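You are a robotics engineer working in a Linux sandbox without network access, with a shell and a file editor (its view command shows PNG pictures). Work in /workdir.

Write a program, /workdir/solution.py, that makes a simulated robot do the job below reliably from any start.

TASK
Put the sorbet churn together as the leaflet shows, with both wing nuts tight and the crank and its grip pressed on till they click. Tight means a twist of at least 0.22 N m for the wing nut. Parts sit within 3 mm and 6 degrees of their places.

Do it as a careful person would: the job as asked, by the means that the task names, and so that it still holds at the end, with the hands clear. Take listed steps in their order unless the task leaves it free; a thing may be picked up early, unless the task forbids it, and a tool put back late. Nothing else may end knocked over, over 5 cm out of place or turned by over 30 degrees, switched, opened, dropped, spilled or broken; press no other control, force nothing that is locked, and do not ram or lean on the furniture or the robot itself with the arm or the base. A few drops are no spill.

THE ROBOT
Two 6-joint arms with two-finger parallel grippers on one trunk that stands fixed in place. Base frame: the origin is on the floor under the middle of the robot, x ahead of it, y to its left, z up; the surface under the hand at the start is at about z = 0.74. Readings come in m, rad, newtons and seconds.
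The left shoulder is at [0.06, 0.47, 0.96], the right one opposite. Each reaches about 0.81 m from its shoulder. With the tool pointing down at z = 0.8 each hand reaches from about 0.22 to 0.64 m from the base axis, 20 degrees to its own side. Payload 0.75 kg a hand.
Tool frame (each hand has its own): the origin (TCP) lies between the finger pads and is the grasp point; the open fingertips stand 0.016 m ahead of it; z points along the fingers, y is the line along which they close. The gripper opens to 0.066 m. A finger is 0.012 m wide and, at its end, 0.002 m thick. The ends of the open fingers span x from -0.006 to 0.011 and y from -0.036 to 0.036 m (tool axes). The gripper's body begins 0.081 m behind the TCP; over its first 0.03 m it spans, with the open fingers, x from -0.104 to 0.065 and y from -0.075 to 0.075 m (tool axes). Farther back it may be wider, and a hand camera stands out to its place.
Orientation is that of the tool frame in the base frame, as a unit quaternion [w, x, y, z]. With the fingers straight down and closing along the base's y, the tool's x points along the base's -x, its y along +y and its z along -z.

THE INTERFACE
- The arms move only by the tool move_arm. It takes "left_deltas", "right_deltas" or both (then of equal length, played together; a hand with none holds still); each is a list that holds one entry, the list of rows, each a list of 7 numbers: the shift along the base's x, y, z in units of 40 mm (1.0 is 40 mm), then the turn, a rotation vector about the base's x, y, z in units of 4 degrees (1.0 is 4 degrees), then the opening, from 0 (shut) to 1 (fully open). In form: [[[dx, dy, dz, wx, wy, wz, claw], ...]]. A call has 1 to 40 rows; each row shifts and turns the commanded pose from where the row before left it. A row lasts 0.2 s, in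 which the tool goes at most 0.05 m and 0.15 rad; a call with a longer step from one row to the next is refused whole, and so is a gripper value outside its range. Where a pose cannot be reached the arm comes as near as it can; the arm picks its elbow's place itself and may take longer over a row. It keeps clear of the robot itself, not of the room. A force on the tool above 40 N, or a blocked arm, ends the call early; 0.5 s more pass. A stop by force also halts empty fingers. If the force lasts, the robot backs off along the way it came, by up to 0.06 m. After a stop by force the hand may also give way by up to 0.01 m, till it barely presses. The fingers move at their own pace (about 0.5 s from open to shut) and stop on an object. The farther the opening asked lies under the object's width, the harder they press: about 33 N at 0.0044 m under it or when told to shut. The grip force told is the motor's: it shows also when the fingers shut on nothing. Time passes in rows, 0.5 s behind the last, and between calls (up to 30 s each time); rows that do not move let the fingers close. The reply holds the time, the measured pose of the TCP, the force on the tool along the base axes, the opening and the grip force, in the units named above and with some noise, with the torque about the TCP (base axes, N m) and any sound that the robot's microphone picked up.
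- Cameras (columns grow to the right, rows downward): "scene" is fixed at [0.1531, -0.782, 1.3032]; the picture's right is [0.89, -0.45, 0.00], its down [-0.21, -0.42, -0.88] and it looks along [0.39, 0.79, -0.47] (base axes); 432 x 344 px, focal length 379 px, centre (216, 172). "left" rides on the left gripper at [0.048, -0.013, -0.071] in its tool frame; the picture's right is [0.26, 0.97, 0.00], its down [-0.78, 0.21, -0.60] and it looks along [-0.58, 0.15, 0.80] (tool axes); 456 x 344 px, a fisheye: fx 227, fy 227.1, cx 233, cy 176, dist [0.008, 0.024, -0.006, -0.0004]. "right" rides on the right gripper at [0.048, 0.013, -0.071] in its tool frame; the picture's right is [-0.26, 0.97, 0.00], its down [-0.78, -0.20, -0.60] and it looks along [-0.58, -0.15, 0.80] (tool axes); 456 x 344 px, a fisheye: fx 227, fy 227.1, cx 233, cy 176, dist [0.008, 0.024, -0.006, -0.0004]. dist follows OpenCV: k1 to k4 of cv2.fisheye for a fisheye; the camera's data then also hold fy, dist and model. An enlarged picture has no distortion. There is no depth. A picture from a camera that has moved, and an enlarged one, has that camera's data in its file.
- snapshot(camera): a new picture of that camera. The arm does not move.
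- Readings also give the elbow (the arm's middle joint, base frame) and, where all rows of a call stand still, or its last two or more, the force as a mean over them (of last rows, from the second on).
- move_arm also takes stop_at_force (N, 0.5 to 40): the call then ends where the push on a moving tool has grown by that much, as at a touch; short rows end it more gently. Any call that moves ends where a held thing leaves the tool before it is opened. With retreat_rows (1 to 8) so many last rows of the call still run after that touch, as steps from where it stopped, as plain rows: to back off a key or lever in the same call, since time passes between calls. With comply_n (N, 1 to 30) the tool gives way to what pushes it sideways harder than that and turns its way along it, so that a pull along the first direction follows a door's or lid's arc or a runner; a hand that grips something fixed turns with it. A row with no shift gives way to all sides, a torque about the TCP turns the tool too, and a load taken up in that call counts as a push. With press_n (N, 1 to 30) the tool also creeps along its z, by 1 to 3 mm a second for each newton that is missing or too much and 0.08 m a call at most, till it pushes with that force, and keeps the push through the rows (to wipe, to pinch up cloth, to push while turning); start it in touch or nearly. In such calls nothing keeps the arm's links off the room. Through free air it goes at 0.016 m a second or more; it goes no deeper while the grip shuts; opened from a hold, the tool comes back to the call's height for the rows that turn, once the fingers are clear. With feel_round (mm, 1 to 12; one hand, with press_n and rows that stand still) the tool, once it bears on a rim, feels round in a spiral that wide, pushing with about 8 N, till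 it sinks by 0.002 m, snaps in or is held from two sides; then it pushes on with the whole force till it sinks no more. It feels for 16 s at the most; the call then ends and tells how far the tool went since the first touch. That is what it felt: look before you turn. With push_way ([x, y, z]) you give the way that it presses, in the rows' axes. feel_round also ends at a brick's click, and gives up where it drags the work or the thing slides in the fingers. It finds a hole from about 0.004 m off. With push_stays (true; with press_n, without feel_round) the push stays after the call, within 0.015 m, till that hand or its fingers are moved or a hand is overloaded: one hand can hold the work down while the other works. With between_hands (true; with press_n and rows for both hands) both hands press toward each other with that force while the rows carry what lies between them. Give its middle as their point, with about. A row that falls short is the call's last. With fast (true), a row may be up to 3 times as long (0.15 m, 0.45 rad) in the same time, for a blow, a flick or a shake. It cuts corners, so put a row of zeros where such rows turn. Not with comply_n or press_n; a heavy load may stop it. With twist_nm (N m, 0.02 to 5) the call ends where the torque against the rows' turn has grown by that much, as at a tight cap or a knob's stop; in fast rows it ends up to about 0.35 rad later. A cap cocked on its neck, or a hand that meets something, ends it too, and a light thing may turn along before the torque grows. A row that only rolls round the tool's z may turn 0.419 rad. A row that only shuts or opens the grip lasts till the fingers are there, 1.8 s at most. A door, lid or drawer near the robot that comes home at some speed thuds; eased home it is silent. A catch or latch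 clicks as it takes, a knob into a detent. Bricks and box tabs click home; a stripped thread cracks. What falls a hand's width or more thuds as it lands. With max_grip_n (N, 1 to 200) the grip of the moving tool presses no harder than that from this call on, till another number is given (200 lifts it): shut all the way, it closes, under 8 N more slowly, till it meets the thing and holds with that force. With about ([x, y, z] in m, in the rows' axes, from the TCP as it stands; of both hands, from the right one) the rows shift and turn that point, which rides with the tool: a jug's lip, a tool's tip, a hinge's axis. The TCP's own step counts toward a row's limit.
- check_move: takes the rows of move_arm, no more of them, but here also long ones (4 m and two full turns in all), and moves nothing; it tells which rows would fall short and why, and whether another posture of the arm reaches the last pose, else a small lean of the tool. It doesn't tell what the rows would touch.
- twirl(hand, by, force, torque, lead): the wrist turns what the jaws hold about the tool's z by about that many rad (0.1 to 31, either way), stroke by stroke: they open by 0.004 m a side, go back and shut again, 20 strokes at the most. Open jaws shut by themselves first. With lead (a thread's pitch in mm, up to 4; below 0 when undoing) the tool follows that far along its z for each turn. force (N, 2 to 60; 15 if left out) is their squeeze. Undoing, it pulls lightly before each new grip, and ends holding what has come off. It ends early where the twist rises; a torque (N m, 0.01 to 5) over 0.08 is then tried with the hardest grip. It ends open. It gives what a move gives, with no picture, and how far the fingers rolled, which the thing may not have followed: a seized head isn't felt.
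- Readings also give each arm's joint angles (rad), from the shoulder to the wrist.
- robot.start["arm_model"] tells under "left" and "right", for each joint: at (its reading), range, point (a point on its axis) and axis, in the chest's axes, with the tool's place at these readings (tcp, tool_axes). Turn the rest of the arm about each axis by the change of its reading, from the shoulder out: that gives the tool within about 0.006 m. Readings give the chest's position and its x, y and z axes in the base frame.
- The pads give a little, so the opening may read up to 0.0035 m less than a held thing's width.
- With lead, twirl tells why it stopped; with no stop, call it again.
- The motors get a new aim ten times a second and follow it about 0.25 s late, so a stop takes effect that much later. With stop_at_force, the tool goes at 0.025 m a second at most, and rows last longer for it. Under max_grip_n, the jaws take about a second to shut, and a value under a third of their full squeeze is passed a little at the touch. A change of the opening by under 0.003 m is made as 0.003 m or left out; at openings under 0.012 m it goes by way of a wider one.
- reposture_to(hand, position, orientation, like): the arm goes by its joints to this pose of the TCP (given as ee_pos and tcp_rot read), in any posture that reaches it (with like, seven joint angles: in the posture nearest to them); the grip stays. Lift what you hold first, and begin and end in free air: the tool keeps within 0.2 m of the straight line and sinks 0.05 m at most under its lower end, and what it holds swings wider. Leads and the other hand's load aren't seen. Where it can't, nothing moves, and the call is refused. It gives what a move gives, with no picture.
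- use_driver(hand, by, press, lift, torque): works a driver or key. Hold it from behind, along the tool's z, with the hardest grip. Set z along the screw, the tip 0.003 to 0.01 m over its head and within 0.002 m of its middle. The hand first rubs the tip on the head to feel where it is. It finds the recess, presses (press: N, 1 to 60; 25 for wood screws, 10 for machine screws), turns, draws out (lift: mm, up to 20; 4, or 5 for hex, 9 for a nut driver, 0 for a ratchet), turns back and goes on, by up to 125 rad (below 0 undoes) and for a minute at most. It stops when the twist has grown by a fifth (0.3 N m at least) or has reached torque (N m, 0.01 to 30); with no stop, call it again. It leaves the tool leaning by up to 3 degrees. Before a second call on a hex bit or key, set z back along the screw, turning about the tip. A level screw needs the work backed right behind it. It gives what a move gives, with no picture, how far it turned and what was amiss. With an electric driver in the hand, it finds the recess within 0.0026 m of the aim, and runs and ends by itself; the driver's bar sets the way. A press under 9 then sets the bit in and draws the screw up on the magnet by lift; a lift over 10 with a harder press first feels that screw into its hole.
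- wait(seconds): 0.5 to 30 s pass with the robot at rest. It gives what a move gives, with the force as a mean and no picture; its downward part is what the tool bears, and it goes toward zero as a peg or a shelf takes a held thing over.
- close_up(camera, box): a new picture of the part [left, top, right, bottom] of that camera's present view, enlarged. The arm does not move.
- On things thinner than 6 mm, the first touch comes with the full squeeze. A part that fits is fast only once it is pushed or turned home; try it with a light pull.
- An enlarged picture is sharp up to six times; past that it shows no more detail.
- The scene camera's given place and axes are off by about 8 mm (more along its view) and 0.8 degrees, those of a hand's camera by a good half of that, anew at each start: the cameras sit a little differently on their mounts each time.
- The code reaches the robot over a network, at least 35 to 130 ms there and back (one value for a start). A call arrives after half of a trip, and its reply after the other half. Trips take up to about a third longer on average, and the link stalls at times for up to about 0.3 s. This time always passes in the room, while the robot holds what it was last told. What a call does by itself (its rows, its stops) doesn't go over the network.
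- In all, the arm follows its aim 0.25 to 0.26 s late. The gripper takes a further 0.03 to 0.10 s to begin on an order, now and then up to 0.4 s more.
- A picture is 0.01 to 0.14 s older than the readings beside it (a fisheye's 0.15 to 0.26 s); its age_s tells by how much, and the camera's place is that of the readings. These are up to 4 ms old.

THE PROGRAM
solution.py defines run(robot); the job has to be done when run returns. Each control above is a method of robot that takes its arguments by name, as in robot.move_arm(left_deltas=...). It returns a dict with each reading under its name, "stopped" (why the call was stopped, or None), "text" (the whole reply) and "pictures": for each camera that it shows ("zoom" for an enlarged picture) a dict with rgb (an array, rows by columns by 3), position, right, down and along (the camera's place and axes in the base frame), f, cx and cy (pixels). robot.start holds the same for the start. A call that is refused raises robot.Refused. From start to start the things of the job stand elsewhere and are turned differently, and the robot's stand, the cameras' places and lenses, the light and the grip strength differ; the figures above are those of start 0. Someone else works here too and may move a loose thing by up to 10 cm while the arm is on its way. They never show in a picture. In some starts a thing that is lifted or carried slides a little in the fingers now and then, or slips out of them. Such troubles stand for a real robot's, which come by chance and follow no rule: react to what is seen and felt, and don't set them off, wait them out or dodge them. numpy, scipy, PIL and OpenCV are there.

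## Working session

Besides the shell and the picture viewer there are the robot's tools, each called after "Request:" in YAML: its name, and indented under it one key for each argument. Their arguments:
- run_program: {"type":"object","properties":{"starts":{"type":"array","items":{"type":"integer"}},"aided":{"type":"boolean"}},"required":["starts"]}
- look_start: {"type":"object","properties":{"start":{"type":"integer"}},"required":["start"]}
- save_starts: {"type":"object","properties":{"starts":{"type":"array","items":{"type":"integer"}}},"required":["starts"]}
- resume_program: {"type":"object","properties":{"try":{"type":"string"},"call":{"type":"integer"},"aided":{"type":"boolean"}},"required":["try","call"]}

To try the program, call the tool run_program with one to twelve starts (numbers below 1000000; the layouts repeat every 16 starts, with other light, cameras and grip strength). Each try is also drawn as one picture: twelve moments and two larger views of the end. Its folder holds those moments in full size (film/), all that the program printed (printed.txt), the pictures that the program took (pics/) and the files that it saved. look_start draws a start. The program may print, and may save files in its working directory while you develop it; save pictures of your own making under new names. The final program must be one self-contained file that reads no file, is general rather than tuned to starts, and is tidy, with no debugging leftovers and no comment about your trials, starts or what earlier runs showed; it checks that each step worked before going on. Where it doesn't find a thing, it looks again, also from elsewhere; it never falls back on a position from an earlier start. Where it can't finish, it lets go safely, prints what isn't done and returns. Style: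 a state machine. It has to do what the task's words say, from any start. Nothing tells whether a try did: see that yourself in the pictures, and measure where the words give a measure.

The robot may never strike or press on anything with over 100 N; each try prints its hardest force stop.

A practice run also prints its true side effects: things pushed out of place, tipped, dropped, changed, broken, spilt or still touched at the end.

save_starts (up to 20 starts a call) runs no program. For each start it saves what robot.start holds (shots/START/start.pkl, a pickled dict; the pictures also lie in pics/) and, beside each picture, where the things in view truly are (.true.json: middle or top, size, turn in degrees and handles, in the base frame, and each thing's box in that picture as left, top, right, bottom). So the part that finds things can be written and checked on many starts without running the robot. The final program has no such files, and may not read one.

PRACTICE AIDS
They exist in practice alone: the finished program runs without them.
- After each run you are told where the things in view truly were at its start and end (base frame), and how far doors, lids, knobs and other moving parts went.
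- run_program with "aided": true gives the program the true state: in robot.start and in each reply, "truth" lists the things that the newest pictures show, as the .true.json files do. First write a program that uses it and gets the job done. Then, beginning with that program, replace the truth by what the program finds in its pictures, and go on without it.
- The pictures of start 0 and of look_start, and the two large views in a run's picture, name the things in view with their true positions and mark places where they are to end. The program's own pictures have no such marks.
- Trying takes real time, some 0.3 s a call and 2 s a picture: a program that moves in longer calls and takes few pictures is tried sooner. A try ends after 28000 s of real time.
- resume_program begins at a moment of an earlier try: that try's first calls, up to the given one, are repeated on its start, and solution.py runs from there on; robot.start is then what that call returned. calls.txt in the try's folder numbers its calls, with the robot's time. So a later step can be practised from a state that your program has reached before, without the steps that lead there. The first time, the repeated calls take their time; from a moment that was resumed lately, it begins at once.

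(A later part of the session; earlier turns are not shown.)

```bash
cd /workdir && cat src/f_bench.py
```

```text
# ------------------------------------------------------------------------------------------------------- bench

ON_TABLE = (8, 8, .7, .2, .2, 10)
LEAST_QUALITY = {'tub': .3, 'can': .36, 'pack': .28, 'dasher': .32, 'lid': .38, 'bridge': .38, 'bush': .36, 'nut': .38,
                 'crank': .3, 'grip': .32}
WHOLE_TABLE = (.1, -.72), (.92, .62)
OVERVIEW = {'right': ((.3, -.05), (.3, -.25), (.3, -.47), (.5, -.45), (.68, -.52), (.68, -.33), (.5, -.25), (.64, -.15)),
            'left': ((.33, .12), (.55, .2), (.55, .42), (.33, .38))}


class Lost(Trouble):
    """A part is not where it was."""

    def __init__(self, part):
        super().__init__(f'the {part.name} is not where it was')
        self.part = part


class Bench:
    """The arms, the table and the parts on it, with the skills of moving about and finding things."""

    def __init__(self, robot):
        self.rng = np.random.default_rng(0)
        self.arms = {hand: Arm(robot, hand) for hand in HANDS}
        self.parts = [Part(name) for name in ('tub', 'pack', 'pack', 'pack', 'pack', 'can', 'lid', 'bridge', 'dasher',
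                                              'crank', 'grip', 'bush', 'nut', 'nut')]
        self.tub = self.parts[0]
        x = Room.PLACES[..., 0]
        self.bare, self.front = None, .18
        self.ground = self.with_robot(TABLE + np.where(x > .6, .27, .21))

    @staticmethod
    def with_robot(heights):
        places = Room.PLACES
        heights = np.where((places[..., 0] < .1) & (abs(places[..., 1]) < .25), 1.6, heights)
        for shoulder in SHOULDER.values():
            heights = np.where(norm(places - shoulder[:2]) < .09, shoulder[2] + .03, heights)
        return np.float32(heights)

    def named(self, name):
        return [part for part in self.parts if part.name == name]

    def standing(self, *but):
        """The parts whose place is known and that are in no hand."""
        held = [arm.load.part for arm in self.arms.values() if arm.load]
        return [part for part in self.parts if part.pose is not None and part not in (*but, *held)]

    def others(self, *but):
        """The (shape, pose) of all that may hide something."""
        return [(part.shape, part.pose) for part in self.standing(*but)] + [
            (arm.load.part.shape, arm.tool @ arm.load.pose) for arm in self.arms.values()
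            if arm.load and arm.load.part not in but]

    def built(self, *but):
        """The tub and the parts that are fitted in it, and their shape as a whole."""
        parts, back = [part for part in self.standing(*but) if part.fitted or part is self.tub], inv(self.tub.pose)
        return parts, Shape([(colour, *(piece.moved(back @ part.pose) for piece in pieces))
                             for part in parts for colour, *pieces in part.shape.solids], 1.5 * MM)

    def room(self, *but, arms=False):
        return Room(self.ground, [part.skin for part in self.standing(*but)], list(self.arms.values()) if arms else ())

    # ---- moving

    def travel(self, arm, q):
        points = hand_points(arm.gap)
        if arm.load:
            points = np.r_[points, move(arm.load.pose, thinned(arm.load.part.shape.points, .01))]
        path = self.room(arms=True).route(arm.hand, arm.q, q, points, self.rng)
        arm.follow(path, .15 if arm.load else .19)
        arm.is_free()

    def park(self, arm):
        """Takes an arm up and out of the other's way."""
        q = inverse(arm.hand, shift(.2, -.68 * SIDE[arm.hand], 1.14) @ turn('z', -SIDE[arm.hand]) @ DOWN)
        if abs(arm.q - q)[:3].max() > .1:
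            self.travel(arm, q)

    def other(self, arm):
        return self.arms[HANDS[1 - HANDS.index(arm.hand)]]

    def use(self, hand, point=None):
        """An arm, with the other out of its way: parked, unless it is far from the point where this one works."""
        other = self.other(self.arms[hand])
        if point is None or norm((other.tool[:3, 3] - point)[:2]) < .3 or SIDE[hand] * (point[1] - other.tool[1, 3]) > 0:
            self.park(other)
        return self.arms[hand]

    def nearest(self, point):
        return self.use('left' if point[1] > .06 else 'right')

    def aim(self, arm, target, distance, direction=None, cone=.35):
        """Brings a camera to look at the target, by default from as nearly over it as the arm likes."""
        inward = (SHOULDER[arm.hand] - target) * (1, 1, 0)
        direction = UP + unit(inward) * max(norm(inward) - .5, 0) / .3 if direction is None else direction
        q, stray = self.room(arms=True).vantages(arm, target, distance, direction, cone, self.rng)
        self.travel(arm, q[(stray + .5 * norm((q - arm.q) * (1, 1, 1, 1, 1, .7))).argmin()])

    # ---- calibrating and finding

    def calibrate(self):
        """Finds the tub, and learns each arm's errors from views of it."""
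        sightings, pictures = {arm.calibration: [] for arm in self.arms.values()}, []
        for hand in HANDS:
            arm = self.use(hand)
            inward = np.array([-.45, -.4 * SIDE[hand], 1])
            for y in (0, -.15, .15, -.3, .3):
                if self.tub.pose is None:
                    self.aim(arm, np.array([.52, y, TABLE + .1]), .42, inward)
                    self.sight_tub(arm, sightings)
            if self.tub.pose is None:
                raise Trouble('the tub is not to be seen')
            q, stray = self.room(arms=True).vantages(arm, self.tub.middle, .32, inward, .8, self.rng)
            q = q[stray < max(1.5, np.quantile(stray, .3))]
            q = q[spread_out(q * (1, 1, 1, 1, 1, .6), 7, norm(q - arm.q).argmin())]
            for posture in sorted(q, key=lambda posture: posture[5] * np.sign(-arm.q[5] + 1e-9)):
                self.travel(arm, posture)
                self.sight_tub(arm, sightings)
            if len(sightings[arm.calibration]) < 4:
                raise Trouble(f'the {hand} arm could not be calibrated')
            pictures += [(arm, picture) for picture in self.overview(arm)]
        for arm, picture in pictures:
            arm.repose(picture, *picture.taken).slack = doubt(picture.pose, (.7, .7, .7, .1, .1, .1))
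        return [picture for _, picture in pictures]

    @staticmethod
    def spot_tub(shape, chart, yaws, spread, guesses=()):
        """The best rough fit of the tub in a chart. Its dividers look alike a quarter turn on; its posts do not."""
        found = [pose @ turn('z', k * np.pi / 2) for _, pose in chart.find(shape, np.eye(4), yaws, 1) for k in range(2)]
        return max((Fit(shape, guess, doubt(guess, spread), chart.pictures, coarse=6 * MM, fine=MM)
                    for guess in (*found, *guesses)), key=lambda fit: fit.quality, default=None)

    def sight_tub(self, arm, sightings):
        tub, picture, wide = self.tub, arm.look(), (10, 10, 10, 3, 3, 5)
        if tub.pose is None:
            fit = self.spot_tub(tub.shape, Chart([picture], (.25, -.4), (.85, .4)), tub.kind.yaws(np.eye(4)), wide)
        else:
            fit = self.spot_tub(tub.shape, Chart([picture], tub.pose[:2, 3] - .19, tub.pose[:2, 3] + .19),
                                heading(tub.pose[:, 0]) + np.array([-6, 0, 6]) * DEG, wide)
        if fit is None or tub.pose is not None and fit.pose[:3, 0] @ tub.pose[:3, 0] < .9:
            return
        closer = arm.look(move(fit.pose, tub.shape.points))
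        fit = Fit(tub.shape, fit.pose, doubt(fit.pose, wide), [picture, closer], coarse=1.5 * MM)
        if fit.quality > LEAST_QUALITY['tub']:
            axes = np.kron(np.eye(2), picture.pose[:3, :3])
            spread = axes.T @ (fit.covariance + doubt(fit.pose, (.5, .5, .5, .1, .1, .1), picture.pose)) @ axes
            sightings[arm.calibration].append(
                (arm.read, inv(picture.pose) @ fit.pose, np.linalg.cholesky(np.linalg.inv(spread)).T))
            tub.put(calibrate(sightings, flat(fit.pose if tub.pose is None else tub.pose)))

    def overview(self, arm):
        pictures = []
        for place in OVERVIEW[arm.hand]:
            self.aim(arm, np.array([*place, TABLE]), .36)
            pictures.append(arm.look())
        return pictures

    def survey(self, pictures):
        """Maps the table, finds all parts on it, and takes whatever else stands there for an obstacle."""
        chart = Chart(pictures, *WHOLE_TABLE)
        cells = ((Room.PLACES - chart.low) / chart.STEP)[..., ::-1]
        bare = cv2.remap(np.uint8(chart.bare()), np.float32(cells), None, cv2.INTER_NEAREST)
        bare = cv2.morphologyEx(bare, cv2.MORPH_OPEN, np.ones((3, 3)))
        x, y = np.moveaxis(Room.PLACES, -1, 0)
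        self.bare = bare > 0
        self.hunt(chart, usual=True)
        self.search()
        footprints = np.concatenate([part.skin for part in self.standing()])
        self.front = chart.front(footprints[:, 0].min())
        self.bare &= x > self.front
        i, j = np.unravel_index(Room.cell(footprints), Room.CELLS)
        among = cv2.fillConvexPoly(np.zeros(Room.CELLS, np.uint8), cv2.convexHull(np.int32(np.c_[j, i])), 1) > 0
        unknown = np.uint8(~self.bare & ~among & (x > self.front) & (y < footprints[:, 1].max() + .1))
        for operation, size in ((cv2.MORPH_OPEN, 3), (cv2.MORPH_CLOSE, 11), (cv2.MORPH_OPEN, 10)):
            unknown = cv2.morphologyEx(unknown, operation, np.ones((size, size))) * ~among
        depth = cv2.distanceTransform(unknown, cv2.DIST_L2, 3) * Room.STEP
        self.bare = (self.bare | among) & (y < footprints[:, 1].max() + .02)
        self.ground = self.with_robot(TABLE - 2 * MM + unknown * np.minimum(.02 + 1.6 * depth, .27))

    def missing(self):
        return [part for part in self.parts if part.pose is None]

    def search(self, near=None):
        """Looks for the missing parts: round a place first, then over the whole table, each time from elsewhere."""
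        for whole in (False, False, True, True)[2 * (near is None):]:
            if not self.missing():
                return
            if whole:
                pictures = [picture for hand in HANDS for picture in self.overview(self.use(hand))]
            else:
                arm, pictures = self.nearest(near), []
                for _ in range(3):
                    self.aim(arm, near + (*self.rng.uniform(-.08, .08, 2), 0), .34)
                    pictures.append(arm.look())
            chart = Chart(pictures, *(WHOLE_TABLE if whole else (near[:2] - .26, near[:2] + .26)))
            for usual in (True, False):
                self.hunt(chart, usual)
        if self.missing():
            raise Trouble(f'the {self.missing()[0].name} is not to be found')

    def hunt(self, chart, usual):
        """Looks in a chart for the missing parts, resting in their usual ways or in others."""
        cells = Room.cell(chart.places())
        from_table = cv2.distanceTransform(np.uint8(~self.bare), cv2.DIST_L2, 3).flat[cells] * Room.STEP
        for kind in dict.fromkeys(part.kind for part in self.missing()):
            wanted = [part for part in self.missing() if part.kind is kind]
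            rests = kind.usual if usual else kind.rests[len(kind.usual):]
            taken = Room(np.zeros(Room.CELLS, np.float32), [part.skin for part in self.standing()]).grown[0][cells] > TABLE
            allowed = ~taken & (from_table < kind.shape.radius) & (chart.places()[..., 0] > self.front)
            found = sorted((candidate for rest in rests
                            for candidate in chart.find(kind.shape, rest, kind.yaws(rest), len(wanted) + 3, allowed)),
                           key=lambda candidate: -candidate[0])
            tried = []
            for place in (move(pose, kind.shape.middle) for _, pose in found):
                if wanted and len(tried) < len(wanted) + 4 and all(norm(place - other) > .025 for other in tried):
                    tried.append(place)
                    fit = self.confirm(kind, place, chart.pictures)
                    known = [part.middle for part in self.standing() if part.kind is kind]
                    if fit and all(norm(move(fit.pose, kind.shape.middle) - other) > .018 for other in known):
                        wanted.pop().put(fit.pose)

    def confirm(self, kind, place, pictures):
        """The fit of a part near a place, if it is there: a small part is looked at from close by."""
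        size = kind.shape.radius
        if size < .058:
            arm = self.nearest(place)
            self.aim(arm, place, .27)
            pictures = [arm.look(place + lattice(*[both(size / MM)] * 2, both(10), 30))]
        else:
            pictures = sorted((p for p in pictures if p.shows(place[None])[0]), key=lambda p: slant(p.eye - place))[:4]
        chart, fits = Chart(pictures, place[:2] - size - .04, place[:2] + size + .04), []
        near = norm(chart.places() - place[:2]) < .03
        for k, rest in enumerate(kind.rests):
            for _, pose in chart.find(kind.shape, rest, kind.yaws(rest), 1, near):
                spot = frame(p=(pose @ inv(rest))[:3, 3])
                for guess in (pose, spot @ turn('z', np.pi) @ inv(spot) @ pose)[:1 + (abs(rest[2, 2]) < .9)]:
                    fit = Fit(kind.shape, guess, doubt(guess, ON_TABLE), pictures, self.others())
                    fits.append((fit.quality * (1 if k < len(kind.usual) else .8), fit))
        quality, fit = max(fits, key=lambda pair: pair[0], default=(0, None))
        return fit if quality > LEAST_QUALITY[kind.name] else None
```

```bash
cd /workdir && cat src/g_hands.py
```

```text
# ---------------------------------------------------------------------------------------------------- handling

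NEARLY, IN_HAND = (4, 4, 1.5, .5, .5, 5), (1.5, 1, 1.5, 2, 4, 3)
SWINGS = sorted(range(-35, 36, 5), key=abs)
AXLE, SPARE = .07, 14 * MM


class Load:
    """A part in a hand: its pose in the tool's frame and its width between the fingers."""

    def __init__(self, part, pose, width):
        self.part, self.pose, self.width = part, pose, width

    def fills(self, gap):
        return max(self.width - 4.5 * MM, .5 * MM) < gap < self.width + 2.5 * MM

    def swung(self, degrees):
        """The poses that the part has if it pivots between the finger pads."""
        return shift(z=.012) @ turn('y', np.array(degrees) * DEG) @ shift(z=-.012) @ self.pose


class Handler(Bench):
    """Picks parts up, sets them down and draws the tub over the table."""

    def __init__(self, robot):
        super().__init__(robot)
        self.reserved = np.zeros((0, 3))

    def measure(self, part, guesses, spread, pictures, about=None):
        """The pose of a part in pictures, or None. The first guess will do if it fits well; else all are tried."""
        fits, least = [], LEAST_QUALITY[part.name]
        for guess in guesses:
            fits.append(Fit(part.shape, guess, doubt(guess, spread, about), pictures, self.others(part)))
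            if fits[0].quality > least + .1:
                break
        fit = max(fits, key=lambda fit: fit.quality)
        return fit.pose if fit.quality > least else None

    def sight(self, arm, part, spread=NEARLY, spins=(0,)):
        """Measures a standing part with one camera."""
        picture = arm.look(move(part.pose, part.shape.points) + self.rng.uniform(-.01, .01, part.shape.points.shape))
        pose = self.measure(part, part.pose @ turn('z', np.array(spins) * DEG), spread, [picture])
        if pose is None:
            raise Lost(part)
        part.put(pose)

    def take(self, arm, part, grasp, width):
        """Shuts the fingers on a part, after a last look at it."""
        arm.spread = width + OPENING
        arm.claw = min(arm.spread / OPEN, 1.)
        self.travel(arm, inverse(arm.hand, backed(part.pose @ grasp, HOVER)))
        self.sight(arm, part)
        tool = part.pose @ grasp
        tool = nudged(tool, np.r_[0, 0, 0, np.cross(tool[:3, 1], unit(tool[:3, 1] * (1, 1, 0)))])
        tool = raised(tool, max(part.skin[:, 2].min() + MM - move(tool, FINGER_POINTS)[:, 2].min(), 0))
        part.failed.append((arm.hand, tool))
        for height in (.035, .018, .007):
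            arm.reach(raised(tool, height))
        arm.settle(tool, close=.9 * MM)
        if norm(arm.miss(tool)[:3]) > 4 * MM:
            raise Trouble(f'the fingers did not get to the {part.name}')
        arm.grip(0)
        load = Load(part, inv(tool) @ part.pose, width)
        if not load.fills(arm.gap):
            raise Trouble(f'the fingers did not get the {part.name}')
        part.failed.pop()
        arm.load = load

    def pick(self, arm, part, grasp, width, lift):
        self.take(arm, part, grasp, width)
        arm.rise(lift)
        if part.kind.swings:
            self.dangle(arm)
        self.feel(arm)

    @staticmethod
    def dangle(arm):
        """Slackens the grip by degrees, so that the part swings nearly upright, and tightens it again."""
        for squeeze in (18, 12, 8, 6, 4, 200):
            arm.play(np.array([arm.aim] * 5), max_grip_n=squeeze)
        arm.load.pose = max(arm.load.swung(range(-180, 180)), key=lambda pose: (arm.tool @ pose)[2, 2])

    def feel(self, arm):
        """Measures how a part sits in the fingers, with that hand's camera."""
        load, tool = arm.load, arm.tool
        picture = arm.look(move(tool @ load.swung((-10, 10)), load.part.shape.points).reshape(-1, 3))
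        pose = self.measure(load.part, tool @ load.swung(SWINGS), IN_HAND, [picture], tool @ shift(z=.012))
        if pose is not None:
            load.pose = inv(tool) @ pose

    def release(self, arm):
        """Opens the fingers and lifts them off."""
        arm.unload()
        arm.grip(arm.spread)
        arm.rise(HOVER)

    def set_down(self, arm, pose):
        part = arm.load.part
        self.travel(arm, inverse(arm.hand, raised(pose @ inv(arm.load.pose), HOVER)))
        self.feel(arm)
        tool = pose @ inv(arm.load.pose)
        for height in (.025, .007):
            arm.reach(raised(tool, height))
        arm.line(raised(tool, -3 * MM))
        self.release(arm)
        part.put(pose)
        self.sight(arm, part)

    def put_back(self, arm):
        """Sets the held part down wherever the hand can."""
        load = arm.load
        places, waste = self.stops(load.part)
        poses = (places[:, None] @ load.part.kind.alike).reshape(-1, 4, 4)
        costs = self.room().cost(arm.hand, poses @ inv(load.pose), load.width + OPENING, HOVER)
        if costs.min(initial=np.inf) == np.inf:
            raise Trouble(f'there is no place to set the {load.part.name} down')
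        self.set_down(arm, poses[(costs + np.repeat(waste, len(load.part.kind.alike))).argmin()])

    def stops(self, part):
        """Free places on the table for a part, and a cost for each that favours leaving wide spaces whole."""
        empty = self.bare & (self.room(part).heights < TABLE + MM) & (self.from_reserved(part) > .012)
        free = cv2.distanceTransform(np.uint8(empty), cv2.DIST_L2, 5) * Room.STEP
        reach = np.min([norm(Room.PLACES - shoulder[:2]) for shoulder in SHOULDER.values()], 0)
        poses = []
        for rest in part.kind.usual + [np.eye(4)] * (part.name == 'grip'):
            outline = thinned(move(rest, part.shape.points) * (1, 1, 0), .008)
            cells = (free > np.ptp(outline, axis=0)[:2].min() / 2 + SPARE) & (reach > .27) & (reach < .68)
            spots = shift(*Room.PLACES[::2, ::2][cells[::2, ::2]].T, TABLE)
            for yaw in np.arange(0, 2 * np.pi if len(part.kind.yaws(rest)) > 1 else .1, np.pi / 6):
                fitting = spots[free.flat[Room.cell(move(spots @ turn('z', yaw), outline))].min(-1) > SPARE]
                while len(fitting):
                    spot = fitting[(free + .05 * reach).flat[Room.cell(fitting[:, :2, 3])].argmin()]
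                    poses.append(spot @ turn('z', yaw) @ rest)
                    fitting = fitting[norm((fitting - spot)[:, :2, 3]) > .07]
        poses = np.array(poses).reshape(-1, 4, 4)
        return poses, 8 * np.minimum(free.flat[Room.cell(move(poses, part.shape.middle))], .1)

    # ---- the tub

    def tub_goal(self):
        """Where both arms reach into the tub, and the right hand stands upright over both studs."""
        x = max(self.front + .095, .38)
        reach = min(.5 + (x - .38) / 2, .53)
        way = np.array([x - SHOULDER['right'][0], 0])
        way[1] = np.sqrt(reach ** 2 - way[0] ** 2)
        now = heading(self.tub.pose[:, 0])
        return shift(*SHOULDER['right'][:2] + way, TABLE) @ turn('z', now + wrap(heading(way) + np.pi / 2 - now, np.pi))

    def tub_is_handy(self):
        studs = move(self.tub.pose, [(k * STUD, 0, 0) for k in both(1)])
        miss = offset(self.tub.pose, self.tub_goal())
        return norm(studs[:, :2] - SHOULDER['right'][:2]).max() < .547 and norm(miss[:2]) < .025 and miss[0] < .015

    def tub_way(self, grip, goal):
        """The poses by which the tub, led by a point of its rim, comes to its goal: it trails like a cart."""
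        axle = shift(*-AXLE * unit(grip[:2])) @ turn('z', heading(grip))
        start, end = self.tub.pose @ axle, goal @ axle
        way, first = end[:2, 3] - start[:2, 3], heading(start[:, 0])
        course = first + wrap(heading(way) - first) if norm(way) > .012 else first
        marks = np.array([(*start[:2, 3], first), (*start[:2, 3], course), (*end[:2, 3], course),
                          (*end[:2, 3], course + wrap(heading(end[:, 0]) - course))])
        length = np.r_[0, np.cumsum(norm(np.diff(marks, axis=0) * (1, 1, .16)) + 1e-9)]
        x, y, yaw = (np.interp(np.linspace(0, length[-1], 40), length, column) for column in marks.T)
        return shift(x, y, TABLE) @ turn('z', yaw) @ inv(axle), length[-1] / 39

    def plan_draw(self):
        """The hand, the grasp and the tub's poses of the pull that brings it nearest to its goal."""
        tub, goal, plans = self.tub, self.tub_goal(), []
        room = Room(self.ground, [tub.skin])
        grasps = (tub.kind.alike[:, None] @ tub.kind.grasps).reshape(-1, 4, 4)
        for hand in HANDS:
            costs = room.cost(hand, tub.pose @ grasps, tub.kind.widths[0] + OPENING, HOVER)
            for grasp, cost in zip(grasps[costs < np.inf], costs[costs < np.inf]):
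                poses, step = self.tub_way(grasp[:3, 3], goal)
                q = inverse(hand, poses @ grasp)
                good = within(q, .08) & within(inverse(hand, raised(poses @ grasp, HOVER)), .03)
                done = int(np.cumprod(good & (abs(np.diff(q, axis=0, prepend=q[:1])).max(1) < .2)).sum())
                if done > 3:
                    left = norm(offset(poses[done - 1], goal) * (1, 1, 1, 0, 0, .1))
                    stretch = max(1.2 - q[:done, 2].min(), 0)
                    plans.append((left + .35 * step * done + .004 * cost + .12 * stretch, hand, grasp, poses[:done]))
        if not plans:
            raise Trouble('no hand can draw the tub')
        return min(plans, key=lambda plan: plan[0])[1:]

    def reserve(self, grasp, poses):
        """Notes the space that the tub and the hand that draws it pass through."""
        goal = self.tub_goal()
        sweep = np.r_[poses, [nudged(poses[-1], k * offset(poses[-1], goal)) for k in np.linspace(0, 1, 20)]]
        tub = thinned(move(inv(self.tub.pose), self.tub.skin), 6 * MM)
        tub[:, 2] = np.where(norm(tub[:, :2]) < .1, 0, .095)
        tools = np.r_[poses @ grasp, backed(poses[[0, -1]] @ grasp, HOVER)]
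        self.reserved = np.r_[move(sweep, tub).reshape(-1, 3), move(tools, hand_points(.03)).reshape(-1, 3)]

    def from_reserved(self, part):
        """How far each cell lies from the reserved space, as far as that is low enough to matter to a part."""
        outside = np.ones(Room.CELLS, np.uint8)
        outside.flat[Room.cell(self.reserved[self.reserved[:, 2] < part.skin[:, 2].max() + .015])] = 0
        return cv2.distanceTransform(outside, cv2.DIST_L2, 5) * Room.STEP

    def in_the_way(self):
        return [part for part in self.standing(self.tub)
                if not part.fitted and self.from_reserved(part).flat[Room.cell(part.skin)].min() < SPARE]

    def draw(self, hand, grasp, poses):
        """Draws the tub along in short steps, lifting a little so that it does not tip."""
        arm, tub = self.use(hand), self.tub
        self.take(arm, tub, grasp, tub.kind.widths[0])
        marks, lift, stops = list(poses @ grasp), .016, 0
        for _ in range(110):
            step = arm.miss(marks[0]) * (1, 1, 0, 0, 0, 1)
            length = norm(step * (1, 1, 1, .1, .1, .1))
            if length < (.014 if len(marks) > 1 else .006):
                marks.pop(0)
            else:
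                try:
                    arm.line(raised(arm.tool, lift) if lift else nudged(arm.tool, step * min(1, .014 / length)), .033)
                    lift = 0
                except Stop:
                    lift, stops = .016 + SAG, stops + 1
            if not marks or stops > 4:
                break
        arm.relax()
        self.release(arm)
        self.find_tub(arm)

    def find_tub(self, arm):
        """Measures the tub anew; what is fitted in it has gone along."""
        (parts, whole), before = self.built(), self.tub.pose
        near = flat(before)
        for distance in (.32, .42, .36):
            self.aim(arm, move(near, whole.middle), distance, np.array([-.4, -.4 * SIDE[arm.hand], 1]))
            picture = arm.look()
            chart = Chart([picture], near[:2, 3] - .25, near[:2, 3] + .25)
            pose = self.spot_tub(whole, chart, self.tub.kind.yaws(np.eye(4)), ON_TABLE, [near]).pose
            pose = max(pose @ self.tub.kind.alike, key=lambda pose: pose[:3, 0] @ near[:3, 0])
            fit = Fit(whole, pose, doubt(pose, ON_TABLE), [picture, arm.look(move(pose, whole.points))], self.others(*parts))
            if fit.quality > LEAST_QUALITY['tub']:
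                for part in parts:
                    part.put(fit.pose @ inv(before) @ part.pose)
                return
        raise Trouble('the tub is not to be seen')
```

```bash
cd /workdir && cat src/h_churn.py
```

```text
# ---------------------------------------------------------------------------------------------------- assembly

Seat = collections.namedtuple('Seat', 'on z entry stations guide')
# For each part: what it sits on and how high (mm); the height over that seat at which it enters something and those
# by which it goes on down; and the loose part over which it slides.
SEATS = {'can': Seat('tub', 18, 130, (118, 98, 55, 25, 14, 8, 3), None),
         'pack': Seat('tub', 18, 130, (115, 96, 55, 20, 9, 3), None),
         'dasher': Seat('can', 4, 130, (112, 95, 55, 25, 14, 5), None),
         'lid': Seat('can', 120, 82, (75, 66, 56, 35, 14, 10, 4), 'dasher'),
         'bridge': Seat('tub', 172, 48, (40, 32, 29, 20, 10, 3), None),
         'bush': Seat('bridge', 2, 48, (41, 32, 23, 13, 4), 'dasher'),
         'nut': Seat('bridge', 12, 14, (16, 11), None), 'crank': Seat('dasher', 181, 17, (19, 11), 'dasher'),
         'grip': Seat('crank', 9, 27, (29, 21, 14), 'crank')}
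CLEAR, WING_ROOM, TIGHT = 16 * MM, 52 * MM, .34
TOPS = {'crank': (16.5, 13), 'grip': (55, 2)}  # where fingertips press on a part, and how far apart (mm)
LIGHT_PUSH = {'press_n': 3, 'push_way': [0, 0, -1]}
RELATIVE = (3, 3, 3, .4, .4, .8)


class Churn(Handler):
    """Fits the parts into the tub. The idle hand's camera watches from the side."""

    def __init__(self, robot):
        super().__init__(robot)
        self.posts = {}

    def base(self, name, tub):
        """The pose of the part of that name in the churn: as measured, or as it is to be in a tub at that pose."""
        if name == 'tub':
            return tub
        part, seat = self.named(name)[0], SEATS[name]
        return part.pose if part.fitted else raised(self.base(seat.on, tub), seat.z * MM)

    def seats(self, name, tub):
        """The free places for a part in the churn."""
        below = self.base(SEATS[name].on, tub)
        if name != 'crank':
            below = raised(flat(below), below[2, 3] - TABLE)
        axis = below @ shift(z=SEATS[name].z * MM)
        spins = turn('z', np.arange(0, 2 * np.pi / len(KINDS[name].alike) - .01, 15 * DEG))
        if name == 'pack':
            places = axis @ turn('z', np.arange(45, 360, 90) * DEG) @ shift(CAP)
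        elif name == 'nut':
            places = np.concatenate([axis @ shift(k * STUD) @ spins for k in both(1)])
        elif name == 'crank':
            places = axis @ turn('z', both(np.pi / 2))
        elif name == 'bridge':
            places = axis[None]
        else:
            places = axis @ shift(PIN * (name == 'grip')) @ spins
        taken = [part.pose for part in self.named(name) if part.fitted]
        return np.array([place for place in places if all(norm((place - other)[:2, 3]) > .04 for other in taken)])

    def like_seats(self, part):
        return (self.seats(part.name, self.tub.pose)[:, None] @ part.kind.alike).reshape(-1, 4, 4)

    def nearest_seat(self, part, pose):
        seats = self.like_seats(part)
        return seats[norm(offset(seats, pose[None]) * (1, 1, 1, .05, .05, .05)).argmin()]

    def lift(self, part):
        """How far a part is lifted straight up when it is taken."""
        inside = norm(part.pose[:2, 3] - self.tub.pose[:2, 3]) < .13 and part.pose[2, 3] > TABLE + .012
        return SEATS[part.name].entry * MM + CLEAR if inside else NECK + .02 if part.kind.swings else HOVER

    def plan(self, part, early=False):
        """The next move of a part; an early one only takes it out of the tub's way."""
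        room = stop_room = goal_room = self.room(part)
        tub = self.tub.pose
        if early:
            tub = self.tub_goal()
            ghost = move(tub @ inv(self.tub.pose), self.tub.skin)
            stop_room, goal_room = Room(room.heights, [ghost]), Room(self.ground, [ghost])
        return cheapest_move(part, self.lift(part), self.seats(part.name, tub), SEATS[part.name].entry * MM + CLEAR,
                             lambda: self.stops(part), (room, stop_room, goal_room), early)

    def watch(self, arm):
        """Takes the idle arm to where its camera sees the churn from the side."""
        tub, q = self.posts.get(arm.hand, (None, None))
        if tub is None or norm((tub - self.tub.pose)[:3, 3]) > .02:
            target, side = move(self.tub.pose, (0, 0, .18)), np.array([-.2, -SIDE[arm.hand], .7])
            tall = Room(self.room().heights, [move(self.tub.pose, lattice(both(130), both(130), (290, 300), 4))])
            q, stray = tall.vantages(arm, target, .42, side, .15, self.rng)
            q = q[(stray + .3 * norm(q[:, 3:] - (0, 1, 0))).argmin()]
            self.posts[arm.hand] = self.tub.pose, q
        if abs(arm.q - q).max() > .06:
            self.travel(arm, q)

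    def views(self, points, part, pose):
        """Both cameras' pictures of the points, each tied to the churn by what it shows of it beside a part at pose."""
        built, whole = self.built(part)
        near = move(self.tub.pose, whole.points)
        away = norm(near - points.mean(0))
        near, pictures = near[away < away.min() + .06], []
        for arm in self.arms.values():
            picture, other = arm.look(np.r_[points, near]), self.other(arm)
            picture.fingers += fingers(other.tool, other.gap) + [(BODY, other.tool)]
            fit = Fit(whole, self.tub.pose, doubt(self.tub.pose, RELATIVE, frame(p=near.mean(0))), [picture],
                      self.others(part, *built) + [(part.shape, pose)])
            if fit.quality > LEAST_QUALITY['tub'] and abs(offset(self.tub.pose, fit.pose)[5]) < 1.5 * DEG:
                picture.anchor(self.tub.pose, fit)
                pictures.append(picture)
        if not pictures:
            raise Lost(self.tub)
        return pictures

    def gauge_load(self, arm):
        """Measures the held part against the churn, and anew what it is to slide over."""
        load, tool = arm.load, arm.tool
        part, guess = load.part, tool @ load.pose
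        pictures = self.views(move(guess, part.shape.points), part, guess)
        pose = self.measure(part, tool @ load.swung(SWINGS[:7]), (2, 2, 2, 2, 3, 3), pictures, tool)
        if pose is None:
            raise Trouble(f'the {part.name} does not sit in the fingers as it should')
        load.pose = inv(tool) @ pose
        for guide in self.named(SEATS[part.name].guide):
            fit = Fit(guide.shape, guide.pose, doubt(guide.pose, (.3, .3, .3, .3, .3, 1)), pictures, self.others(guide), 1.5 * MM)
            guide.put(fit.pose)

    def height(self, arm, goal):
        """How far the held part is over a pose."""
        return (arm.tool @ arm.load.pose - goal)[2, 3]

    def way_in(self, part, goal):
        """The poses by which a part goes down to its seat; the first is just over where it enters."""
        seat = SEATS[part.name]
        heights = np.array([seat.entry + 5, *seat.stations]) * MM
        poses = raised(goal, heights)
        if part.name == 'lid':
            top = move(self.named('dasher')[0].pose, (0, 0, .198))
            poses[:, :2, 3] += np.outer(np.interp(heights, (.035, .075), (0, 1)), (top - goal[:3, 3])[:2])
        return poses

    def line_up(self, arm, goal):
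        """Brings the held part, by sight, to just over where it enters. Returns its seat as last measured."""
        load = arm.load
        self.watch(self.other(arm))
        self.travel(arm, inverse(arm.hand, raised(self.way_in(load.part, goal)[0] @ inv(load.pose), CLEAR)))
        if load.part.name == 'nut':
            for angle in np.array(both(2.9)) * (1 if arm.q[5] > 0 else -1):
                arm.spin(angle)
        for height in (5 * MM, 0, 0):
            before = load.pose
            self.gauge_load(arm)
            goal = self.nearest_seat(load.part, goal)
            pose = self.way_in(load.part, goal)[0]
            arm.settle(raised(pose @ inv(load.pose), height), load.pose[:3, 3], (1 if height else .4) * MM)
            if not height and norm(offset(before, load.pose) * (1, 1, 1, .05, .05, .05)) < 1.2 * MM:
                break
        return goal

    def sink(self, arm, pose, slack=3 * MM):
        """Lets the held part down to a pose; where it bears on a rim, it feels round for the hole."""
        arm.line(pose @ inv(arm.load.pose))
        for _ in range(2):
            height = self.height(arm, pose)
            if height > slack and arm.force[2] < 12:
                arm.line(raised(pose @ inv(arm.load.pose), max(height - 5 * MM, 0)))
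        if self.height(arm, pose) > slack:
            arm.press(10, feel_round=4)
            arm.ease()
        if self.height(arm, pose) > slack:
            raise Trouble(f'the {arm.load.part.name} does not go in')

    def best_seat(self, arm, holds):
        """The seat that the hand reaches best, and with which of the poses that the part may have in it; or None."""
        part = arm.load.part
        goals = self.like_seats(part)
        tools = (goals[:, None] @ inv(holds)).reshape(-1, 4, 4)
        costs = self.room().cost(arm.hand, tools, arm.load.width + OPENING, SEATS[part.name].entry * MM + CLEAR)
        k = costs.argmin()
        return (goals[k // len(holds)], holds[k % len(holds)]) if costs[k] < np.inf else None

    def choose_seat(self, arm):
        """The seat for the held part. A hanging part is left to swing anew till the hand can lean as it has to."""
        load = arm.load
        for extra in (12, 22, 4, None):
            choice = self.best_seat(arm, load.pose[None])
            if choice:
                return choice[0]
            choice = load.part.kind.swings and extra and self.best_seat(arm, load.swung(range(-90, 91, 5)))
            if not choice:
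                raise Trouble(f'the {load.part.name} cannot be brought to its place as it is held')
            tool = raised(choice[0] @ inv(choice[1]), SEATS[load.part.name].entry * MM + CLEAR)
            lean = turn('y', extra * DEG * np.sign(tool[2, 0]))
            self.watch(self.other(arm))
            self.travel(arm, inverse(arm.hand, tool @ shift(z=.012) @ lean @ shift(z=-.012)))
            self.dangle(arm)
            self.feel(arm)

    def insert(self, arm, goal):
        goal = self.line_up(arm, goal)
        poses = self.way_in(arm.load.part, goal)
        for pose in poses[1:]:
            if self.height(arm, pose) > 0:
                self.sink(arm, pose)
        if arm.load.part.name in ('can', 'pack'):
            arm.settle(poses[-1] @ inv(arm.load.pose), arm.load.pose[:3, 3], .4 * MM, 8)
        elif arm.load.part.name not in ('nut', 'crank', 'grip'):
            arm.line(goal @ inv(arm.load.pose))

    # ---- fastening

    def start_nut(self, arm):
        """Presses the held nut on its thread, turns it in and lets go."""
        arm.press(3)
        arm.roll(min(Q_HIGH[5] - arm.q[5], np.pi), .3, twist_nm=.15, **LIGHT_PUSH)
        arm.unload()
        arm.ease()
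        arm.grip(WING_ROOM)

    def nut_grasp(self, arm, nut, way):
        """The tool's pose on a nut from which the wrist can roll farthest that way."""
        tools = raised(flat(nut.pose), nut.pose[2, 3] - TABLE) @ nut.kind.alike @ nut.kind.grasps[0]
        rolls = way * inverse(arm.hand, tools)[:, 5]
        return tools[np.where(rolls > Q_LOW[5], rolls, np.inf).argmin()]

    def sight_nut(self, arm, nut):
        self.sight(arm, nut, (1.5, 1.5, 2, .5, .5, 10), (0, 15, 30, 45, 60, -20, -40, 90))

    def stroke(self, arm, nut, angle, step, twist, **options):
        """Takes a nut on its stud anew, turns it and lets go. Tells whether the twist came to that much."""
        tool = self.nut_grasp(arm, nut, np.sign(angle))
        arm.spin(inverse(arm.hand, tool)[5] - arm.q[5])
        arm.settle(tool, close=1.3 * MM)
        arm.grip(0)
        before = arm.q[5]
        stopped = arm.roll(np.clip(before + angle, Q_LOW[5], Q_HIGH[5]) - before, step, twist_nm=twist, **options)['stopped']
        nut.put(nut.pose @ turn('z', before - arm.q[5]))
        if options:
            arm.ease()
        arm.grip(WING_ROOM)
        if stopped:
            arm.rise(10 * MM)
        self.sight_nut(arm, nut)
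        return 'torque' in (stopped or '')

    def screw(self, arm, nut):
        """Runs a nut down, stroke by stroke, and tightens it. One that binds on the way is turned back."""
        if norm(arm.tool[:3, 3] - nut.middle) > .025:
            arm.claw, tool = WING_ROOM / OPEN, self.nut_grasp(arm, nut, 1)
            self.watch(self.other(arm))
            self.travel(arm, inverse(arm.hand, raised(tool, HOVER)))
            arm.reach(raised(tool, .015))
        self.sight_nut(arm, nut)
        top = nut.pose[2, 3]
        for count in range(24):
            idle = count > 2 and top - nut.pose[2, 3] < .8 * MM < self.miss(nut)[2] - 3 * MM
            if self.stroke(arm, nut, 6, .3, .12, **LIGHT_PUSH if idle else {}):
                if self.miss(nut)[2] > 4 * MM:
                    for _ in range(2):
                        self.stroke(arm, nut, -6, .3, .5)
                elif self.stroke(arm, nut, 1.2, .03, TIGHT):
                    return
        raise Trouble('the nut does not get tight')

    @staticmethod
    def click(arm):
        """Presses down, harder and harder, and tells whether that was heard to click. It stops if the fingers slide."""
        heard, top = '', None
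        for force in (7, 13, 18, 22, 26, 29):
            heard += arm.press(force)['text'].partition('heard:')[2].partition('\n')[0]
            top = top or arm.tool[2, 3]
            clicked = 'snap' in heard or 'click' in heard
            if clicked or top - arm.tool[2, 3] > 9 * MM:
                break
        arm.ease()
        return clicked

    def push_home(self, part):
        """Presses on the top of a part that is on its seat, with the fingertips; tells whether it clicks."""
        height, gap = TOPS[part.name]
        tools = np.array([part.pose @ turn('z', a) @ pinch for a in np.arange(4) * np.pi / 2
                          for pinch, _ in pinches((0, 0, height), 0, (0,), (0, 8), 17)])
        costs = np.array([self.room(part).cost(hand, tools, gap * MM, HOVER) for hand in HANDS])
        if costs.min() == np.inf:
            raise Trouble(f'no hand reaches the top of the {part.name}')
        arm, grasp = self.use(HANDS[costs.min(1).argmin()]), inv(part.pose) @ tools[costs.min(0).argmin()]
        self.travel(arm, inverse(arm.hand, raised(part.pose @ grasp, .04)))
        self.sight(arm, part)
        arm.grip(gap * MM)
        arm.reach(raised(part.pose @ grasp, .015))
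        arm.settle(raised(part.pose @ grasp, 3 * MM), close=.8 * MM)
        clicked = self.click(arm)
        arm.rise(HOVER)
        arm.grip(OPEN)
        return clicked

    def square_crank(self, arm):
        """Turns the held crank across the bridge, as far as the hand can, and the dasher with it."""
        crank, start = arm.tool @ arm.load.pose, arm.tool
        axis, ways = frame(p=crank[:3, 3]), []
        for side in both(np.pi / 2):
            angle = wrap(heading(self.tub.pose[:, 0]) + side - heading(crank[:, 0]))
            turns = axis @ turn('z', np.linspace(0, angle, int(abs(angle) / (8 * DEG)) + 2)) @ inv(axis)
            good = self.room(*self.named('dasher')).cost(arm.hand, turns @ start, arm.spread, HOVER) < np.inf
            good &= abs(np.diff(inverse(arm.hand, turns @ start), axis=0, prepend=[arm.q])).max(1) < .5
            pin = move(turns[-1] @ crank, (PIN, 0, 0))
            ways.append((10 * (not good[1:].all()) + norm(pin - SHOULDER['right']) + .02 * abs(angle), turns[1:]))
        cost, turns = min(ways, key=lambda way: way[0])
        if cost < 10:
            for tool in turns @ start:
                arm.line(tool)
            arm.settle(turns[-1] @ start, close=1.5 * MM, tries=2)
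            dasher = self.named('dasher')[0]
            dasher.put(dasher.pose @ turn('z', offset(start, arm.tool)[5]))

    # ---- checking and recovering

    def miss(self, part):
        """The step from the nearest seat to a part."""
        return offset(self.nearest_seat(part, part.pose), part.pose)

    def check(self, part, guesses):
        """Measures a part that has been let go in the churn."""
        pictures = self.views(move(part.pose, part.shape.points), part, part.pose)
        tilt = .3 if part.name == 'pack' else 1.5
        fit = max((Fit(part.shape, guess, doubt(guess, (2, 2, 2, tilt, tilt, 3)), pictures, self.others(part))
                   for guess in guesses), key=lambda fit: fit.quality)
        if fit.quality < LEAST_QUALITY[part.name]:
            raise Lost(part)
        part.put(fit.pose)

    def sits(self, part):
        """Whether a part is in its place. Only the can and the packs have room to stand beside it."""
        miss, free = self.miss(part), part.name in ('can', 'pack')
        return (norm(miss[:2]) < (2.3 if free else 4) * MM and abs(miss[2]) < 3 * MM and norm(miss[3:5]) < 4 * DEG
                and (part.name != 'pack' or abs(miss[5]) < 4.5 * DEG))

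    def is_started(self, part):
        """Whether a part that has to be fastened is on its stud, shaft or pin."""
        miss = self.miss(part)
        return norm(miss[:2]) < 4 * MM and miss[2] < (SEATS[part.name].entry - 4) * MM and norm(miss[3:5]) < 12 * DEG

    def back_out(self, arm):
        """Lifts a hand, and what it holds, clear of what is round it."""
        if arm.load:
            arm.load.part.put(arm.tool @ arm.load.pose)
            lowest = arm.load.part.skin[:, 2].min()
            top = self.room().grown[2][Room.cell(arm.load.part.skin)].max()
            if lowest < top:
                arm.rise(top - lowest + 5 * MM)
            return
        if arm.claw == 0:
            arm.grip(arm.spread)
        if self.room().over(move(arm.tool, hand_points(arm.gap)), 2).min() < .02:
            arm.rise(HOVER)

    def find_in_churn(self, part):
        """Looks for a part in its nearest seat and over it; tells whether it is there."""
        seat, last = self.nearest_seat(part, part.pose), part.pose
        heights = np.array([0, *(h for h in SEATS[part.name].stations if h < 45)]) * MM
        spins = turn('z', np.arange(0, np.pi, 20 * DEG) if part.name in ('nut', 'dasher') else [0])
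        part.put(seat)
        self.watch(self.arms['left'])
        self.aim(self.arms['right'], part.middle, .25, np.array([-.3, -.4, 1]))
        try:
            self.check(part, (raised(seat, heights)[:, None] @ spins).reshape(-1, 4, 4))
        except Lost:
            part.put(last)
        return part.pose is not last

    def find_again(self, part):
        """Looks for a part that is not where it was: in its seat if it may have fallen there, else round about."""
        if part is self.tub:
            return self.find_tub(self.use('left' if self.arms['right'].load else 'right'))
        if norm((part.pose - self.nearest_seat(part, part.pose))[:2, 3]) > .04 or not self.find_in_churn(part):
            near = part.middle * (1, 1, 0) + UP * TABLE
            part.put(None)
            self.search(near)
```

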